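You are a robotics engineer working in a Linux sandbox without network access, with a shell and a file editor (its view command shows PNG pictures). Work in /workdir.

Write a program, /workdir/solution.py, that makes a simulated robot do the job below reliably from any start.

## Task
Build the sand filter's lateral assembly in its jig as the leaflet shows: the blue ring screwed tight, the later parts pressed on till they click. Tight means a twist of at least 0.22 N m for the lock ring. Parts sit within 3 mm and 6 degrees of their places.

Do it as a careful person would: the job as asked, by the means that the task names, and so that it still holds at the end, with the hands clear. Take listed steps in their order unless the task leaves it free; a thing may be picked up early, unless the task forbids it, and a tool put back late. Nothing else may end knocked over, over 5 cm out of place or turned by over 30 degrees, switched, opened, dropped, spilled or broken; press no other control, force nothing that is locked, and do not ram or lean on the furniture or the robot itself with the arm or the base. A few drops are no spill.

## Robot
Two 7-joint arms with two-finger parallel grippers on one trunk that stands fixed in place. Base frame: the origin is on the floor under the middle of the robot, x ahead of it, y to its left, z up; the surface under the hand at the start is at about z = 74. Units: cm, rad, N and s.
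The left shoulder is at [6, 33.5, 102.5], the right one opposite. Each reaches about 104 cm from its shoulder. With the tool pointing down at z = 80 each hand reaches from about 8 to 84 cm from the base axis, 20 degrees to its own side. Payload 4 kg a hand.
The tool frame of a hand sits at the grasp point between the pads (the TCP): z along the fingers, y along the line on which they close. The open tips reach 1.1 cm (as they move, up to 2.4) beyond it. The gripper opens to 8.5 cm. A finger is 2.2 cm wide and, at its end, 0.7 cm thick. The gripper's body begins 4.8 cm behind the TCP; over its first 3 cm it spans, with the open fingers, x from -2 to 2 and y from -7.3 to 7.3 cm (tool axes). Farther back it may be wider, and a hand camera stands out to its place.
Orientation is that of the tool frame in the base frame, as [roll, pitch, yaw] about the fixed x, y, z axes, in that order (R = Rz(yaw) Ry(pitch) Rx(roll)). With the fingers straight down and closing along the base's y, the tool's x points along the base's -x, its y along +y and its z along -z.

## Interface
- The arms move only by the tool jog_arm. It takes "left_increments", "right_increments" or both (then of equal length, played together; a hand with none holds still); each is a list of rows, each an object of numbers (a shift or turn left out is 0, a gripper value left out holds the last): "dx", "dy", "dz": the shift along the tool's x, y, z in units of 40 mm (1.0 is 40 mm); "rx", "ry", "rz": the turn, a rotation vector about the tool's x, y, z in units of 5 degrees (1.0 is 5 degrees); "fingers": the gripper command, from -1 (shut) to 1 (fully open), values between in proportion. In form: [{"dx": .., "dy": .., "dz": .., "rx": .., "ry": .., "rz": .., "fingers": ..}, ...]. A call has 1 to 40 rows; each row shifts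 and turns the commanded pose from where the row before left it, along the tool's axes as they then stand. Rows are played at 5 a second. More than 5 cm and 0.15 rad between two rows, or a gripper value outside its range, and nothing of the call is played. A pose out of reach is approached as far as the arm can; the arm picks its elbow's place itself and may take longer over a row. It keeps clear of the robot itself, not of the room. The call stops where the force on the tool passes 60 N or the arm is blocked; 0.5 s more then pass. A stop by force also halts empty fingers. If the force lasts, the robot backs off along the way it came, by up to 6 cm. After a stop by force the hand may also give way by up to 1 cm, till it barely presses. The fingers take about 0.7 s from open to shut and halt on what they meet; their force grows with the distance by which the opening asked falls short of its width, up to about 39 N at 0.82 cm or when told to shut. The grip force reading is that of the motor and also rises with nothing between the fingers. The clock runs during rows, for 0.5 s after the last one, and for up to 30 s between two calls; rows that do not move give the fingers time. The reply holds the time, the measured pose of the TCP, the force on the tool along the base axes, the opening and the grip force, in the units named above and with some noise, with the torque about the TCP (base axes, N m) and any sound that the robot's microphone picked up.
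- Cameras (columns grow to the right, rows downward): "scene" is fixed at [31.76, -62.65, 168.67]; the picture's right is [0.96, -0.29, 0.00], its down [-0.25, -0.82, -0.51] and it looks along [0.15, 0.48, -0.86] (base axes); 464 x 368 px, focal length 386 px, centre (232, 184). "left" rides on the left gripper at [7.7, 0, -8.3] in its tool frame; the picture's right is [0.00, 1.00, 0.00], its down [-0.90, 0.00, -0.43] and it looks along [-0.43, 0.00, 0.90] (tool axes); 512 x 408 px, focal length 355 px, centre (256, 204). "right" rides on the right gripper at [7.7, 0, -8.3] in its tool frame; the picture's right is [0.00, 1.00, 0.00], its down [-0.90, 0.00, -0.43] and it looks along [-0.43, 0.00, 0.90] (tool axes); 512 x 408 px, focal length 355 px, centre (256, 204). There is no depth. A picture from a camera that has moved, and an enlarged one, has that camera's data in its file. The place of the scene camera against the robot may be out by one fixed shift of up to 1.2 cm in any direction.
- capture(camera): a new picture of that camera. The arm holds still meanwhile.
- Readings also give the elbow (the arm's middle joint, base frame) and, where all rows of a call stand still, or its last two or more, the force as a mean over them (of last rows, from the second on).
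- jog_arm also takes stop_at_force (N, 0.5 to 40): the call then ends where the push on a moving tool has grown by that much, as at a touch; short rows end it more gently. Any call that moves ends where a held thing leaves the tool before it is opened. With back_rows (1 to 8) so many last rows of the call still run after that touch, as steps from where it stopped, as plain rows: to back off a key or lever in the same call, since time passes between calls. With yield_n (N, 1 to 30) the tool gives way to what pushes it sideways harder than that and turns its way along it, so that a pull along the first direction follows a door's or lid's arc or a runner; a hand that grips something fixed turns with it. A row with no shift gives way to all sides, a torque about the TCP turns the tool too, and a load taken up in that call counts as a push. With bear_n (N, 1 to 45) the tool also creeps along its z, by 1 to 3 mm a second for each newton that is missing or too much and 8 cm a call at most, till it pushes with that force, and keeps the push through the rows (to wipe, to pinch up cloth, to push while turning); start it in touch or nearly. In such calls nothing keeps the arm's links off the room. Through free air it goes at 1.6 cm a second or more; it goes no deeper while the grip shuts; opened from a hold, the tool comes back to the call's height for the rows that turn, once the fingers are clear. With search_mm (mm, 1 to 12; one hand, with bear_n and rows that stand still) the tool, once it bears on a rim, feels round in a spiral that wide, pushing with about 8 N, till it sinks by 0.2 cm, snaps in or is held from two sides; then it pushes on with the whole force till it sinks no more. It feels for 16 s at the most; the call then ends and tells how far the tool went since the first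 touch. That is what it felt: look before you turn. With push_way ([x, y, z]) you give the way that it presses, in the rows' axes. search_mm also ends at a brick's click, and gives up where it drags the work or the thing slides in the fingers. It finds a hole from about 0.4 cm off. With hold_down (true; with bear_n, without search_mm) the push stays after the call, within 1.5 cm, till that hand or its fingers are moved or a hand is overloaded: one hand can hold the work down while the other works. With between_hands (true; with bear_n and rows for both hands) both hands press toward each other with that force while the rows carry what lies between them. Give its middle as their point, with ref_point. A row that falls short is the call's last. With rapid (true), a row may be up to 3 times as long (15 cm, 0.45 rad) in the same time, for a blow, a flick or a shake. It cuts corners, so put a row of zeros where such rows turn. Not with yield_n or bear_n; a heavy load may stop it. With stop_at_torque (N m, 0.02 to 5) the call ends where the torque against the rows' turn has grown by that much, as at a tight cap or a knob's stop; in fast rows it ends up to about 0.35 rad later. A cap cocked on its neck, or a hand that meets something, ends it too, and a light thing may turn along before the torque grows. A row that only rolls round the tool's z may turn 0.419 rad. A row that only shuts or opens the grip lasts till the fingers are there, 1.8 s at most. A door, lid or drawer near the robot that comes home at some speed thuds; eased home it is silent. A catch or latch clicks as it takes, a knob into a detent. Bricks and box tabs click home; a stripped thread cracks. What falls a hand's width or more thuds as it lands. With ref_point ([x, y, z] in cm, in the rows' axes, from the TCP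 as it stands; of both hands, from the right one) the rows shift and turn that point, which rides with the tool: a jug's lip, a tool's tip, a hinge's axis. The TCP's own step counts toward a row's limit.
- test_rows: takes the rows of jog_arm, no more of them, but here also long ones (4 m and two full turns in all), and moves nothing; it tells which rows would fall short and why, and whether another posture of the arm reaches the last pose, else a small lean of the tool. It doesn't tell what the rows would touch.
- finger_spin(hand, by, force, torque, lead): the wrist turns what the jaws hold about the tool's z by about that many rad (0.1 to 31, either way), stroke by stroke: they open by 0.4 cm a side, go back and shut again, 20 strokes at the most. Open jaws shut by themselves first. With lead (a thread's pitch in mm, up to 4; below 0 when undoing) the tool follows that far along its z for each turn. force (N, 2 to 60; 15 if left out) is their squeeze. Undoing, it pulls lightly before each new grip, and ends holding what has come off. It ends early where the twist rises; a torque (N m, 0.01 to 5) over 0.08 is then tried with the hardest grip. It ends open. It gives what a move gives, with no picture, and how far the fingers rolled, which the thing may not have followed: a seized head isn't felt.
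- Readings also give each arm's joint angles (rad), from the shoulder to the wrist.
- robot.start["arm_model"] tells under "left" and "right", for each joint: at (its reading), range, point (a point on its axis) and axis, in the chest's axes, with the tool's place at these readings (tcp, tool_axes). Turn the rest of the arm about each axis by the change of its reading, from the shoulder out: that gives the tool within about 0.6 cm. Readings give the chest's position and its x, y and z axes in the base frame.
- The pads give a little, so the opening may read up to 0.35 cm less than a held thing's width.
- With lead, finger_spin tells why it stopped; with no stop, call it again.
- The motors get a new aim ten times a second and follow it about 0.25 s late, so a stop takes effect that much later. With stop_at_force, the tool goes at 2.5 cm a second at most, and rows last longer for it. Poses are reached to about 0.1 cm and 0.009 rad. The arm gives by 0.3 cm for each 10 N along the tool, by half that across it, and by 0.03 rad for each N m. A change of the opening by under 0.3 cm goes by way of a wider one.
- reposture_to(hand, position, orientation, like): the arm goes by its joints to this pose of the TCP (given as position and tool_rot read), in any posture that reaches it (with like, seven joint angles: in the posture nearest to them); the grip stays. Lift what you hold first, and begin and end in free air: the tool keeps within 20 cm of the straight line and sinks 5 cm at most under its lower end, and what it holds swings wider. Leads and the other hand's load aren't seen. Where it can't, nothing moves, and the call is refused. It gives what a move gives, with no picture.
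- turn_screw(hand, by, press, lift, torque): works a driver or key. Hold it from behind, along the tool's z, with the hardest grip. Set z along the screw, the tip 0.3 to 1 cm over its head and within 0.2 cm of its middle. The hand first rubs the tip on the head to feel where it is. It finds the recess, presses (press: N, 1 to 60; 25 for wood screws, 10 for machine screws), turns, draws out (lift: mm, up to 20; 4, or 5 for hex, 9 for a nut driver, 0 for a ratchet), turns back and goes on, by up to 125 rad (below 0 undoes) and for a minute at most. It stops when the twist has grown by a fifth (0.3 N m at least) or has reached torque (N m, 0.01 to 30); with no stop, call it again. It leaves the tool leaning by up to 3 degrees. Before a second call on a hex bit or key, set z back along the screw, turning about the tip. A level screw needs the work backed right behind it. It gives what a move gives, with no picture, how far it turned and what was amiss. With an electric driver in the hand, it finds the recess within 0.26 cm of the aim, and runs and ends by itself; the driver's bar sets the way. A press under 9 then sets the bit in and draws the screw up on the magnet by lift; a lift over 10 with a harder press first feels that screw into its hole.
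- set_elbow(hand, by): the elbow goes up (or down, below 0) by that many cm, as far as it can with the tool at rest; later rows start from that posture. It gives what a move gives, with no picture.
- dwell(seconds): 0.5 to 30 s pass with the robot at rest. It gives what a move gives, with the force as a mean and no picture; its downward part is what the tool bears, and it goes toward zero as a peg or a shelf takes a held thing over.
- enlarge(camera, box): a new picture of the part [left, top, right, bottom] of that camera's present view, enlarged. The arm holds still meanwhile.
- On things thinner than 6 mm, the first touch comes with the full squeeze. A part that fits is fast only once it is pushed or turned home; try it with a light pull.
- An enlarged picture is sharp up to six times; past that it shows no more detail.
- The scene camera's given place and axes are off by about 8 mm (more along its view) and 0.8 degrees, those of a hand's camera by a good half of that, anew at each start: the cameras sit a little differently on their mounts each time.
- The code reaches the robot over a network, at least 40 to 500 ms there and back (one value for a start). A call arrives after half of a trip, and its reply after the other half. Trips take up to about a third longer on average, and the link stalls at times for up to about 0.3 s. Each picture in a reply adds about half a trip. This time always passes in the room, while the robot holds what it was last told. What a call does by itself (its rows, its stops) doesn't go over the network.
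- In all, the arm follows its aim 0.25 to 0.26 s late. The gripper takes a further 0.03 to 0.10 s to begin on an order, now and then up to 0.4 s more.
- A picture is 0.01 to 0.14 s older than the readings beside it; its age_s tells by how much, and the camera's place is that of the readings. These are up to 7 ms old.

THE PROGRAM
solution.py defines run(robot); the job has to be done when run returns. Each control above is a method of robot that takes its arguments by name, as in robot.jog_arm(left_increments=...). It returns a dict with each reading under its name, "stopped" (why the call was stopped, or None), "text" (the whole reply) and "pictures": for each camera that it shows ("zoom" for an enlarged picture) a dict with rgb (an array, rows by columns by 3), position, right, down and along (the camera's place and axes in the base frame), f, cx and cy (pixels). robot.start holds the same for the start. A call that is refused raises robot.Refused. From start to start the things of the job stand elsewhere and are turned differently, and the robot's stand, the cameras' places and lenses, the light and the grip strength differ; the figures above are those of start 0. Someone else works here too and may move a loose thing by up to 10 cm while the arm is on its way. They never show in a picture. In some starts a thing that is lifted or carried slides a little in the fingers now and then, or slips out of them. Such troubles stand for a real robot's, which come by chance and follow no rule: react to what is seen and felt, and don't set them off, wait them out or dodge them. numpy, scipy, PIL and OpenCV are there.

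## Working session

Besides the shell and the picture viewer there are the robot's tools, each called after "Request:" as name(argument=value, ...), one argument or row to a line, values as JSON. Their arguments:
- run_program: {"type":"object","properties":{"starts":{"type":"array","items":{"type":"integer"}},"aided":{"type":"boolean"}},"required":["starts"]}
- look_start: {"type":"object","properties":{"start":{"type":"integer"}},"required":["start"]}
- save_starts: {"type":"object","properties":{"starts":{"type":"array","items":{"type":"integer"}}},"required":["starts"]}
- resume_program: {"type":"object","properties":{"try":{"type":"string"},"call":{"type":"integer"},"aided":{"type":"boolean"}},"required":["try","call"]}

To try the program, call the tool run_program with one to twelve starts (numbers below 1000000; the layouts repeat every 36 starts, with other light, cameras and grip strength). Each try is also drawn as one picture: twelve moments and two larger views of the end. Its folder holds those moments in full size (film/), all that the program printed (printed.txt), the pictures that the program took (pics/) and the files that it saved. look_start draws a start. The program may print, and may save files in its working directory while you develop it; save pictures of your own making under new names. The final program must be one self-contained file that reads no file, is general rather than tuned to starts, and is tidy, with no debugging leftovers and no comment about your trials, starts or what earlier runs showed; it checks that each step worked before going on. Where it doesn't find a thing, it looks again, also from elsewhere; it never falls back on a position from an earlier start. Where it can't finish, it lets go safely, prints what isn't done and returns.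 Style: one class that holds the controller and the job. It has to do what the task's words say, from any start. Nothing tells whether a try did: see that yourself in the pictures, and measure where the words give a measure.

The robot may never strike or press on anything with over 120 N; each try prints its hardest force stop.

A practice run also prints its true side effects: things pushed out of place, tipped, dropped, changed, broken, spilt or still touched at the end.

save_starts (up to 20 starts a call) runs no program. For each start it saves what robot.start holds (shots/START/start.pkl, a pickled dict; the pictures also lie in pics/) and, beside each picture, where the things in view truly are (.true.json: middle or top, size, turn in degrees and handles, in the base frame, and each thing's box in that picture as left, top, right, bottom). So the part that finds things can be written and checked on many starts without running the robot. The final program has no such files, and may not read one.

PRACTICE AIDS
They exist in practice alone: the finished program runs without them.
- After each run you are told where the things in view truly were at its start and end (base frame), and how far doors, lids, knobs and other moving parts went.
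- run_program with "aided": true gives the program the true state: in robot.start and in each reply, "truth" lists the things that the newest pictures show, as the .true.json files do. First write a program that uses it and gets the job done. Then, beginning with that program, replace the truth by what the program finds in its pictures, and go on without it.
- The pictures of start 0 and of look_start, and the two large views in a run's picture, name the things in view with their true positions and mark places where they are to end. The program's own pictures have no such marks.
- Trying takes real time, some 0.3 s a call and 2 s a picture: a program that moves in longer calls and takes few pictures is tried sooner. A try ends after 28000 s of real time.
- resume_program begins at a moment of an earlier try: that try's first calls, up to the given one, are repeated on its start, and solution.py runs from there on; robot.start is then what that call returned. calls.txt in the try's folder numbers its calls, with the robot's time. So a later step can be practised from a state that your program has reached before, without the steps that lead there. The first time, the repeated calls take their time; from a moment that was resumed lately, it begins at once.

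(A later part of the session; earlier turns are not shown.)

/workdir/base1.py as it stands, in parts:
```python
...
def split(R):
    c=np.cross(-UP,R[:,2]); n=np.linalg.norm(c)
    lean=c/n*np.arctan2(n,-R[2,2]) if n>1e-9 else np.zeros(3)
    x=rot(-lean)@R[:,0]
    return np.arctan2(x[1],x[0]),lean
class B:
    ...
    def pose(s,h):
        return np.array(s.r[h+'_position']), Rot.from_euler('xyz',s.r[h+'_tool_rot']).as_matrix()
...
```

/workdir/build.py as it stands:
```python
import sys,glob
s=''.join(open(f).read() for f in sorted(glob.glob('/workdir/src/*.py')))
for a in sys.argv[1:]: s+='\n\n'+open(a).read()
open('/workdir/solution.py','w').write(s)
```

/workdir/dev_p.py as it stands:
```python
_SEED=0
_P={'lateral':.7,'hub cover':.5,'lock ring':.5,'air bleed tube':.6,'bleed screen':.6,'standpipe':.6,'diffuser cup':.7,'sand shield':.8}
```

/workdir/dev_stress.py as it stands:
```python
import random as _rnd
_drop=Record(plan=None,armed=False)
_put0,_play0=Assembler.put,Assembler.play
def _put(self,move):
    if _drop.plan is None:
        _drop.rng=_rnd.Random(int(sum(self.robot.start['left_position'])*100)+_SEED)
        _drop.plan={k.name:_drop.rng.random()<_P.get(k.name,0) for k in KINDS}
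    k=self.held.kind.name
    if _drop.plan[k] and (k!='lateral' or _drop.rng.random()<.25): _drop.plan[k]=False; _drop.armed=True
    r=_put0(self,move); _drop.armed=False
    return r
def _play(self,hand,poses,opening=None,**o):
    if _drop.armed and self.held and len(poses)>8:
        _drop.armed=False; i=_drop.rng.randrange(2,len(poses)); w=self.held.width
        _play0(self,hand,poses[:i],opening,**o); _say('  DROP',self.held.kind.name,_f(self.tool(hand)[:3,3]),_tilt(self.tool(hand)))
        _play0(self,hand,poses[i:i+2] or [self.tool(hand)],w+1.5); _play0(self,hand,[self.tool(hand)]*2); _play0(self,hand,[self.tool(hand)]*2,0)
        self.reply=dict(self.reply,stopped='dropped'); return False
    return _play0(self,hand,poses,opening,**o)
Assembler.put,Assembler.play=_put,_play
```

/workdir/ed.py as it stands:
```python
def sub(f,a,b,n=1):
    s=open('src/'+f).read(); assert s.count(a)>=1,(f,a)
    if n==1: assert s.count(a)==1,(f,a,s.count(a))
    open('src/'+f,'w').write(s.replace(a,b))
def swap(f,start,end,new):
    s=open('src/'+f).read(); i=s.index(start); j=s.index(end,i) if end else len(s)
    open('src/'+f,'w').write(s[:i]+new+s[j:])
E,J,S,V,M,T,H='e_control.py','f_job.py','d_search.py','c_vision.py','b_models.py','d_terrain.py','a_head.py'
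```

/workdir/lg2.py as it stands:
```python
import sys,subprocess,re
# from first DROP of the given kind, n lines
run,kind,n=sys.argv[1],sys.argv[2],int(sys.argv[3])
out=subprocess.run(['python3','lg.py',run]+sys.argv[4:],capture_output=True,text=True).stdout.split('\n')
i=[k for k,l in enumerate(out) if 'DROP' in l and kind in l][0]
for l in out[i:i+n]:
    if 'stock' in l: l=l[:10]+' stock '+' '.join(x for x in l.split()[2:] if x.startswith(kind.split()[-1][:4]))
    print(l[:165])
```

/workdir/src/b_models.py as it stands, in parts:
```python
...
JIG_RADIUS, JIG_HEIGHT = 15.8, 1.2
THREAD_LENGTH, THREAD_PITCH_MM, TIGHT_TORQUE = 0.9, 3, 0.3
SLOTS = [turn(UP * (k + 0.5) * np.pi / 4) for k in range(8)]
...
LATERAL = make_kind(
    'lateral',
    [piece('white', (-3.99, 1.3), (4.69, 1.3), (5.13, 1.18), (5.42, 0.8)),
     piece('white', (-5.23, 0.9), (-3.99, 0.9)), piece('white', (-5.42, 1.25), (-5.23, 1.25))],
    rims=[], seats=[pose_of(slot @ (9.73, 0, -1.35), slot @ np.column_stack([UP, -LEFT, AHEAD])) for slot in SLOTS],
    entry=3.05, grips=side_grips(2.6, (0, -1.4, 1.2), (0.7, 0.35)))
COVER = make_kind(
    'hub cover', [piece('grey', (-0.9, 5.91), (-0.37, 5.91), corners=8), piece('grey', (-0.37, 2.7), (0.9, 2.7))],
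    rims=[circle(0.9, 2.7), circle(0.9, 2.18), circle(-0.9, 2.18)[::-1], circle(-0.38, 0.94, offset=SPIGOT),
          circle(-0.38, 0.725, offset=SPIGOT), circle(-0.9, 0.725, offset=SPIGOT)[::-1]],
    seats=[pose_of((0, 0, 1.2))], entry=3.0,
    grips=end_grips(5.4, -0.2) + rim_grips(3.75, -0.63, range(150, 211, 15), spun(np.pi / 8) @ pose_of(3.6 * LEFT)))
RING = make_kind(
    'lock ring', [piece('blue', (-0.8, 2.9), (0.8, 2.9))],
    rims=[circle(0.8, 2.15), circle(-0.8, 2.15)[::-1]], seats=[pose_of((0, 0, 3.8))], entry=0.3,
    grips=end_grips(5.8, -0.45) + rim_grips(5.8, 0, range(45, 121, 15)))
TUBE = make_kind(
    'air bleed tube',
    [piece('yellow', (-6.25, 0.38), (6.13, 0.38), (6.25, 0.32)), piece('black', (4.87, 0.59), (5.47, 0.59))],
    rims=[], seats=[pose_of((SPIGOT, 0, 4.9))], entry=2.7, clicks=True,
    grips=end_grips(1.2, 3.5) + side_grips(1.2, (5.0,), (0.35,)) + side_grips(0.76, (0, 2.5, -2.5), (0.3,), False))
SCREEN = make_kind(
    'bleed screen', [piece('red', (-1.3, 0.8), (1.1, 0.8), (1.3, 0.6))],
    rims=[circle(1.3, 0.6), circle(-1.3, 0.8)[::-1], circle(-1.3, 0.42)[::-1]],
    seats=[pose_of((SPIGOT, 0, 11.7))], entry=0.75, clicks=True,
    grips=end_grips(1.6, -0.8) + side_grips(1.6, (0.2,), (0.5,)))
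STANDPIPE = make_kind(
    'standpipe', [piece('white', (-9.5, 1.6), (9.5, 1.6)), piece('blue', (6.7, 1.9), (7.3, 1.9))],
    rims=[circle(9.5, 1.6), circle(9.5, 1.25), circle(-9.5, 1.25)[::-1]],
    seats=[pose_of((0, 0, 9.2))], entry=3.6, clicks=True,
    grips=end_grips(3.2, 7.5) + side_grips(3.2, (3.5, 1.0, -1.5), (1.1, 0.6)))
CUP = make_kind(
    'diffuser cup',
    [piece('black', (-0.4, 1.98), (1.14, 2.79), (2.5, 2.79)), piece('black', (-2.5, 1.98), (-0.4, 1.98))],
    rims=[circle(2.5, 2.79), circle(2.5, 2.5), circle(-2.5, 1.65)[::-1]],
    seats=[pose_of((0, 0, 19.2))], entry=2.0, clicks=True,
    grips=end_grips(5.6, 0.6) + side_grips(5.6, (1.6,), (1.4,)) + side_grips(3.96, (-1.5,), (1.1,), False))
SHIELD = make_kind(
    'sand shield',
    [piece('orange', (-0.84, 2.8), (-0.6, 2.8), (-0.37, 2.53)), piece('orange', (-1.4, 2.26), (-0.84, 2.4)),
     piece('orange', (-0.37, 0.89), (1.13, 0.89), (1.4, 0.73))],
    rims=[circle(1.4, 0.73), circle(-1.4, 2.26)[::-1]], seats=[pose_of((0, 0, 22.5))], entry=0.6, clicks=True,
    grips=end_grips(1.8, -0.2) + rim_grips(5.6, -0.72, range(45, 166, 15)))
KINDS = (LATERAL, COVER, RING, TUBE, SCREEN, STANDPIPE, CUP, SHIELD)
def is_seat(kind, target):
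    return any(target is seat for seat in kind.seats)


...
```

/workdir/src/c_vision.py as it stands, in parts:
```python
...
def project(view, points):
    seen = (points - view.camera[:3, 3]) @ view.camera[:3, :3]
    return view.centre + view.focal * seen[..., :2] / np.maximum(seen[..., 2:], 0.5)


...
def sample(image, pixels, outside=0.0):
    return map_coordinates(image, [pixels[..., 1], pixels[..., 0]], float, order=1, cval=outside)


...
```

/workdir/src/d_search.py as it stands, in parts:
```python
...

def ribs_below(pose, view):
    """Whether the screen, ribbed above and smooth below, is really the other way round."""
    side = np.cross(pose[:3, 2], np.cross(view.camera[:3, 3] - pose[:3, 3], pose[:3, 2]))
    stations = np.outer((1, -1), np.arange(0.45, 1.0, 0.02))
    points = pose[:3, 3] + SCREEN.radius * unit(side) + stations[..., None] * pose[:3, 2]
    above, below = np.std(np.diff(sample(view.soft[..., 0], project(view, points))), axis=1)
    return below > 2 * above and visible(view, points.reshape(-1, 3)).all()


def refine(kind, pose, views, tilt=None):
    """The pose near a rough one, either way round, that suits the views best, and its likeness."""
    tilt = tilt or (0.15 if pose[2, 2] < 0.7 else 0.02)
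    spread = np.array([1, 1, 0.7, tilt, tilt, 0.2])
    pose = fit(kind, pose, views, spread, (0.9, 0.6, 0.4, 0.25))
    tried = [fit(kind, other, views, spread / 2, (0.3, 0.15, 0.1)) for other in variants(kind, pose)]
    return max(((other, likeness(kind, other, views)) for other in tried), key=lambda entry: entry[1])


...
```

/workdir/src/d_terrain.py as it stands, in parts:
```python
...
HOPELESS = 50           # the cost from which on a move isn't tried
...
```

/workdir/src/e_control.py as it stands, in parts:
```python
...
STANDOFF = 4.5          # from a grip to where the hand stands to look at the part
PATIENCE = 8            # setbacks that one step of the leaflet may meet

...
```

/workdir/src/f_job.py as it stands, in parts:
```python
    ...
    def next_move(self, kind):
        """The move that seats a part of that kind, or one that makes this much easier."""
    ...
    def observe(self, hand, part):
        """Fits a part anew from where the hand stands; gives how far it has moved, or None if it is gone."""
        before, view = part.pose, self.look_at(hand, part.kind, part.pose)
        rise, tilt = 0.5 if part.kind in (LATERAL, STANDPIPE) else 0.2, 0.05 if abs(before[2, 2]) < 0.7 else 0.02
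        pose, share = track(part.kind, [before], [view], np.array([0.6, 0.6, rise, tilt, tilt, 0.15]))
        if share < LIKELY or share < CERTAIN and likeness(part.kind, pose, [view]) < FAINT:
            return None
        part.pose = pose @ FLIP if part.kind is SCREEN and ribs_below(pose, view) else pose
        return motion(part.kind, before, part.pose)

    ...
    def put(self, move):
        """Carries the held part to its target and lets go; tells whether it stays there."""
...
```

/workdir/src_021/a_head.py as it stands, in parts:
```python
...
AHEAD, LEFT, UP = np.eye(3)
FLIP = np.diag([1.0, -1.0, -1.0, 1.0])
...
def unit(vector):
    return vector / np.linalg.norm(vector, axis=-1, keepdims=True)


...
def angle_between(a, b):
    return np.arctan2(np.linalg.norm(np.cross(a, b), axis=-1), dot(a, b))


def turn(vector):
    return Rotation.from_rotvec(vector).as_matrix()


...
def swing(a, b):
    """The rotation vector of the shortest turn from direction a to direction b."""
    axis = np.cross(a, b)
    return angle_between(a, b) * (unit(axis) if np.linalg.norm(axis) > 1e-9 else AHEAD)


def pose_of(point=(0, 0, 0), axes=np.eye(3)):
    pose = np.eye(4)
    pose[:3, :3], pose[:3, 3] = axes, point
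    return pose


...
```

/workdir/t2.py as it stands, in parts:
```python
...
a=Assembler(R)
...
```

```bash
cd /workdir && cat > e7.py <<'EOF'
from ed import *
swap(S,'def ribs_below(pose, view):','def refine(kind, pose','''def right_way_round(pose, view):
    """The pose of a lying screen, turned end for end if its ribs show where its smooth sleeve should be."""
    side = np.cross(pose[:3, 2], np.cross(view.camera[:3, 3] - pose[:3, 3], pose[:3, 2]))
    stations = np.arange(0.35, 1.1, 0.02)
    points = pose[:3, 3] + SCREEN.radius * unit(side) + np.outer((1, -1), stations)[..., None] * pose[:3, 2]
    ribs = np.hanning(len(stations) - 1) * np.exp(2j * np.pi * stations[1:] / RIB_PITCH)
    above, below = abs(np.diff(sample(view.soft[..., 1], project(view, points))) @ ribs)
    return pose @ FLIP if below > 2 * above + 0.1 else pose


''')
sub(M,"THREAD_LENGTH, THREAD_PITCH_MM","RIB_PITCH = 0.2         # on the bleed screen\nTHREAD_LENGTH, THREAD_PITCH_MM")
sub(J,"pose @ FLIP if part.kind is SCREEN and ribs_below(pose, view) else pose","right_way_round(pose, view) if part.kind is SCREEN and abs(pose[2, 2]) < 0.7 else pose")
EOF
python3 e7.py; python3 build.py dev_rec.py dev_log.py dev_p.py dev_stress.py && time python3 t11.py 2>&1 | tail -18; python3 lg2.py 023_start44 screen 60 | cut -c1-130
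```

```text
lateral left True True 40 18 [4.171 0.137] 2.1 0.6
lateral left True True 13 12 [4.449 0.137] 2.1 0.2
lateral left True True 31 13 [4.449 0.137] 1.7 0.2
lateral right True True 31 27 [4.449 0.137] 1.3 0.4
lateral right True True 31 15 [4.449 0.137] 1.2 0.3
lateral left True True 37 17 [4.497 0.137] 0.8 0.5
lateral right True True 45 29 [4.497 0.137] 0.6 0.5
lateral right True True 12 14 [4.497 0.137] 0.4 0.1
hub cover left True True 40 14 [4.497 0.14 ] 0.2 0.6
lock ring left True True 20 18 [4.497 0.14 ] 0.4 0.3
air bleed tube right True True 38 16 [4.497 0.14 ] 0.8 0.5
bleed screen right True True 22 14 [4.497 0.145] 0.5 0.2
standpipe right True True 41 41 [4.497 0.145] 0.7 0.4
diffuser cup right True True 43 20 [4.497 0.145] 0.4 0.3
sand shield left True True 22 23 [4.497 0.145] 0.3 0.4
[518 1421] DROP bleed screen (55.75,.11,83.99) 10
[521 1425] TRAVEL SHORT (52.10,4.65,89.55) (46.31,9.59,95.34) [.677, .915, .129, .918, -.206, 1.463, -.543]
[521 1425] FIND_AGAIN bleed screen (51.54,4.66,87.65)
[527 1436] stock scre(59,2,76.1)
[527 1436] PUT False
[527 1436] TAKE bleed screen right (59.01,2.09,76.14) cost 31.8 tilt 16/75 -> (3.70,.00,11.70)
[538 1466] inspect bleed screen True was .95 (59.05,2.06,76.06) (-.67,.74,-.01) lk .93 .78 err(-.05,-.04,.06)
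[538 1466] took False w 8.49
[538 1466] TAKE bleed screen right (59.05,2.06,76.06) cost 35.3 tilt 8/90 -> (3.70,.00,11.70)
[549 1498] inspect bleed screen True was .95 (59.07,2.06,76.11) (-.67,.74,-.00) lk .94 .76 err(-.03,-.04,.11)
[549 1498] took False w 8.51
[549 1498] TAKE bleed screen left (59.07,2.06,76.11) cost 37.7 tilt 8/90 -> (3.70,.00,11.70)
[562 1541] inspect bleed screen True was .95 (59.03,2.12,76.04) (-.67,.74,.01) lk .98 .75 err(-.07,.02,.04)
[562 1541] took False w 8.51
[562 1541] TAKE bleed screen right (59.03,2.12,76.04) cost 40.8 tilt 33/60 -> (3.70,.00,11.70)
[573 1581] inspect bleed screen True was .95 (59.06,2.06,76.04) (-.67,.74,-.00) lk .95 .78 err(-.04,-.04,.04)
[573 1581] took False w 8.51
[573 1581] TAKE bleed screen right (59.06,2.06,76.04) cost 41.2 tilt 8/90 -> (3.70,.00,11.70)
[584 1613] inspect bleed screen True was .95 (59.07,2.07,76.04) (-.67,.74,-.00) lk .96 .80 err(-.03,-.03,.04)
[584 1613] took False w 8.52
[584 1613] TAKE bleed screen right (59.07,2.07,76.04) cost 42.1 tilt 47/45 -> (-11.35,-23.18,-3.69)
[596 1641] hold .36 (-.32,-.07,2.68) (.70,-.01,.72) lk .95 err(-.11,.03,-.00)
[604 1651] lower False (.00,-.09,.10)
[607 1655] TAKE bleed screen left (60.61,32.63,74.74) cost 5.0 tilt 31/60 -> (3.70,.00,11.70)
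[632 1713] TAKE standpipe right (67.31,-29.59,83.52) cost .8 tilt 0/0 -> (.00,.00,9.20)
[655 1766] TAKE diffuser cup right (56.41,-29.28,76.52) cost .5 tilt 0/0 -> (.00,.00,19.20)
[663 1783] DROP diffuser cup (56.45,-29.28,84.54) 0
[666 1787] TRAVEL SHORT (57.29,-21.01,84.72) (49.41,9.46,104.80) [.405, .717, .304, 1.51, -.25, .951, .101]
[666 1787] FIND_AGAIN diffuser cup (57.38,-20.99,82.11)
[678 1812] inspect diffuser cup False was .47 (27.63,3.80,78.51) (-.94,-.06,.32) lk .01 .01 .01 err(-27.27,40.80,2.01)
[684 1832] inspect diffuser cup True was .34 (54.81,-36.97,76.49) (-.01,-.00,-1.00) lk .88 .88 .47 err(-.09,.03,-.01)
[684 1832] stock 
[684 1832] PUT False
[684 1832] TAKE diffuser cup right (54.81,-36.97,76.49) cost 34.7 tilt 60/30 -> (2.95,39.81,-1.72)
[695 1877] inspect diffuser cup True was .34 (54.79,-36.98,76.46) (-.00,-.00,-1.00) lk .88 .07 err(-.11,.02,-.04)
[695 1877] took False w 8.51
[695 1877] TAKE diffuser cup right (54.79,-36.98,76.46) cost 40.3 tilt 60/30 -> (2.95,39.81,-1.72)
[706 1917] inspect diffuser cup True was .34 (54.80,-36.99,76.50) (-.00,-.00,-1.00) lk .86 .07 err(-.10,.01,-.00)
[706 1917] took False w 8.5
[706 1917] TAKE diffuser cup left (54.80,-36.99,76.50) cost 41.2 tilt 60/30 -> (2.95,39.81,-1.72)
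[707 1929] UNTANGLE [1.342, -.531, 2.059, 1.52, -.138, 1.588, -1.215]
[715 1954] ~ the left forearm leant on something, up to 50 N | hardest press of base, trunk or arm so far: 50 N | stops so far: 1 
[715 1955] settle 3 .65 .86
[716 1955] ~ the left forearm leant on something, up to 12 N | hardest press of base, trunk or arm so far: 50 N | stops so far: 1 
[725 1986] inspect diffuser cup True was .34 (54.81,-36.98,76.50) (-.00,-.00,-1.00) lk .87 .07 err(-.09,.02,.00)
[725 1986] took False w 8.53
[725 1986] TAKE diffuser cup right (54.81,-36.98,76.50) cost 46.7 tilt 60/30 -> (2.95,39.81,-1.72)
[730 2004] ~ hardest press of base, trunk or arm so far: 50 N | stops so far: 1 | touch@13
[737 2025] inspect diffuser cup True was .34 (54.79,-36.98,76.47) (-.00,-.00,-1.00) lk .89 .07 err(-.11,.02,-.03)
[737 2025] took False w 8.5
[737 2025] TAKE diffuser cup left (54.79,-36.98,76.47) cost 48.6 tilt 60/30 -> (2.95,39.81,-1.72)
[743 2052] ~ the left forearm leant on something, up to 49 N | hardest press of base, trunk or arm so far: 50 N | stops so far: 2 
[744 2055] settle 3 .99 .69
[745 2055] ~ the left forearm leant on something, up to 23 N | hardest press of base, trunk or arm so far: 50 N | stops so far: 2 
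[754 2085] inspect diffuser cup True was .34 (54.81,-36.99,76.55) (-.00,-.00,-1.00) lk .86 .08 err(-.09,.01,.05)
[754 2085] took False w 8.53
[754 2085] TAKE diffuser cup right (54.81,-36.99,76.55) cost 50.7 tilt 60/30 -> (2.95,39.81,-1.72)
[760 2101] inspect diffuser cup True was .34 (54.79,-36.98,76.49) (-.00,-.00,-1.00) lk .88 .08 err(-.11,.02,-.01)
[760 2101] took False w 8.5
[760 2101] TAKE diffuser cup right (54.79,-36.98,76.49) cost 51.5 tilt 60/30 -> (2.95,39.81,-1.72)
real	0m29.624s
user	0m28.462s
sys	0m0.479s
```

```bash
cd /workdir && cat t11.py
```

```text
from dv import *
C=pickle.load(open('cals.pkl','rb')); K={k.name:k for k in KINDS}
run='016_start10'
d,L=load(run); V=[v for v in allviews(run,C[run]['mount']) if not v.zoom]
class Fake:
    Refused=Exception
    def __init__(s,start): s.start=start; s.r=dict(start); s.rows=0; s.worst=(0,0)
    def reposture_to(s,**kw): return s.r
    def jog_arm(s,**kw):
        for h in SIDE:
            rows=kw.get(h+'_increments')
            if not rows: continue
            assert len(rows)<=40
            T=pose_of(s.r[h+'_position'],Rotation.from_euler('xyz',s.r[h+'_tool_rot']).as_matrix())
            for r in rows:
                sh=np.array([r['dx'],r['dy'],r['dz']])*4; tw=np.radians(np.array([r['rx'],r['ry'],r['rz']])*5)
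                s.worst=(max(s.worst[0],np.linalg.norm(sh)),max(s.worst[1],np.linalg.norm(tw)))
                T=T@pose_of(sh,turn(tw)); s.rows+=1
            s.r=dict(s.r); s.r[h+'_position']=T[:3,3].tolist(); s.r[h+'_tool_rot']=Rotation.from_matrix(T[:3,:3]).as_euler('xyz').tolist()
            j=list(s.r[h+'_joint angles']); j[6]=float(-SIDE[h]*a.posture(h,T)[3]); s.r[h+'_joint angles']=j
        s.r['stopped']=None; s.r['text']=''
        return s.r
f=Fake(L[0][3]); a=Assembler(f); a.hub_seen_by=C[run]['hub']; a.hub=a.hub_seen_by['left']; a.table=a.hub[2,3]-HUB_HEIGHT
a.loose=[Record(kind=K[n],pose=p,shunned=[],score=1) for n,p in pickle.load(open(f'v/parts_{run}.pkl','rb')) if gap(p,a.hub)<65]
a.heights,a.bare=map_table(V,a.hub,a.loose)
for kind in KINDS:
    for p in [p for p in a.loose if p.kind is kind]:
        t0=time.time(); m=a.plan(p,a.open_seats(kind)); t1=time.time(); a.use(m.hand); r0=f.rows
        ok=a.travel(m.hand,backed(p.pose@m.grip,STANDOFF),4); a.glide(m.hand,p.pose@m.grip); r1=f.rows
        p.hand,p.hold,p.width,a.held=m.hand,inverse(m.grip),m.width,p; a.loose=[o for o in a.loose if o is not p]; ok2=a.travel(m.hand,shifted(a.lined_up(m),UP*5)); a.held=None; p.pose=a.hub@m.target; p.seat=m.target; a.seated.append(p)
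        print(kind.name,m.hand,ok,ok2,r1-r0,f.rows-r1,np.round(f.worst,3),round(t1-t0,1),round(time.time()-t1,1))
```

```bash
cd /workdir && cat > t40.py <<'EOF'
exec(open('t11.py').read().split("for kind in KINDS:")[0])
a.loose=[p for p in a.loose if p.kind in (STANDPIPE,CUP,SHIELD,SCREEN,TUBE)]
a.seated=[Record(kind=k,seat=s,pose=a.hub@s) for k in (LATERAL,COVER,RING) for s in k.seats]
H=a.hub[:3,3]; print(H)
def show(kind,pt,ax,n=3):
    keep=a.loose; p=Record(kind=kind,pose=pose_of(pt,turn(swing(UP,unit(np.array(ax,float))))),shunned=[],score=1)
    a.loose=[o for o in a.loose if o.kind is not kind]+[p]
    for _ in range(n):
        t=time.time(); m=a.next_move(kind); T=m.part.pose@m.grip
        print(kind.name,'->',m.part.kind.name,m.hand,f'cost {m.cost:.1f} w {m.width}','tilts',np.degrees([angle_between(T[:3,2],-UP),angle_between(m.put[:3,2],-UP)]).round(),'seat' if is_seat(m.part.kind,m.target) else ((a.hub@m.target)[:3,3],(a.hub@m.target)[:3,2]),round(time.time()-t,1))
        if is_seat(m.part.kind,m.target) or m.cost>HOPELESS: break
        m.part.pose=a.hub@m.target
        if kind.flat: m.part.pose=pose_of((*m.part.pose[:2,3],74+kind.half_length))
    a.loose=keep; print()
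show(TUBE,H+(5.2,-6.4,-.55),(-.918,.083,.389))
show(TUBE,(50,30,74.5),(1,0,0))
show(CUP,(54.8,-37,76.5),(0,0.0001,-1))
show(CUP,(54.8,30,76.4),(0,1,.2))
show(SCREEN,H+(9.5,-7.4,-2.45),(-.67,.74,0))
show(SCREEN,(50,30,75.3),(0,.0001,-1))
show(SHIELD,(50,30,75.2),(0,.6,-.8))
show(STANDPIPE,(50,30,75.7),(1,0,0))
show(STANDPIPE,H+(9,0,1.6),(0,1,0))
a.seated=a.seated[:8]
show(COVER,(50,30,74.9),(0,.0001,-1))
show(COVER,(50,30,75.5),(0,.35,-1))
EOF
python3 t40.py
```

```text
[54.59   4.507 78.436]
air bleed tube -> air bleed tube left cost 6.8 w 1.2 tilts [10. 60.] seat 5.8

air bleed tube -> air bleed tube left cost 21.6 w 0.76 tilts [30. 30.] (array([64.25 , 35.25 , 74.526]), array([0., 1., 0.])) 9.7
air bleed tube -> air bleed tube left cost 5.1 w 1.2 tilts [15. 75.] seat 5.0

diffuser cup -> diffuser cup right cost 14.5 w 3.96 tilts [60. 30.] (array([ 48.   , -32.75 ,  76.726]), array([0., 1., 0.])) 9.3
diffuser cup -> diffuser cup left cost 2.8 w 5.6 tilts [30. 60.] seat 0.4

diffuser cup -> diffuser cup left cost 2.4 w 5.6 tilts [34. 45.] seat 0.4

bleed screen -> bleed screen left cost 36.5 w 1.6 tilts [15. 75.] seat 5.7

bleed screen -> bleed screen left cost 18.3 w 1.6 tilts [45. 45.] (array([64.25 , 35.25 , 74.736]), array([-0., -1.,  0.])) 7.0
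bleed screen -> bleed screen left cost 4.0 w 1.6 tilts [30. 60.] seat 0.3

sand shield -> sand shield left cost 26.9 w 5.6 tilts [ 8. 66.] (array([69.25 , 53.   , 76.851]), array([0.   , 0.932, 0.362])) 18.8
sand shield -> sand shield left cost 0.6 w 1.8 tilts [0. 0.] seat 0.3

standpipe -> standpipe left cost 3.7 w 3.2 tilts [30. 60.] seat 0.8

standpipe -> standpipe left cost 3.0 w 3.2 tilts [60. 30.] seat 0.8

hub cover -> hub cover left cost 53.7 w 3.75 tilts [30. 81.] (array([69.25 , 53.   , 79.352]), array([0.   , 0.932, 0.362])) 18.6

hub cover -> hub cover left cost 27.3 w 3.75 tilts [41. 81.] (array([69.25 , 53.   , 79.352]), array([0.   , 0.932, 0.362])) 18.9
hub cover -> hub cover left cost 1.2 w 5.4 tilts [0. 0.] seat 0.3
```

```bash
cd /workdir && sed -i 's/^PATIENCE = 8 /PATIENCE = 10/' src/e_control.py && grep -n PATIENCE src/e_control.py && rm -rf src_024 && cp -r src src_024 && python3 build.py dev_rec.py dev_log.py
```

```text
6:PATIENCE = 10           # setbacks that one step of the leaflet may meet
```

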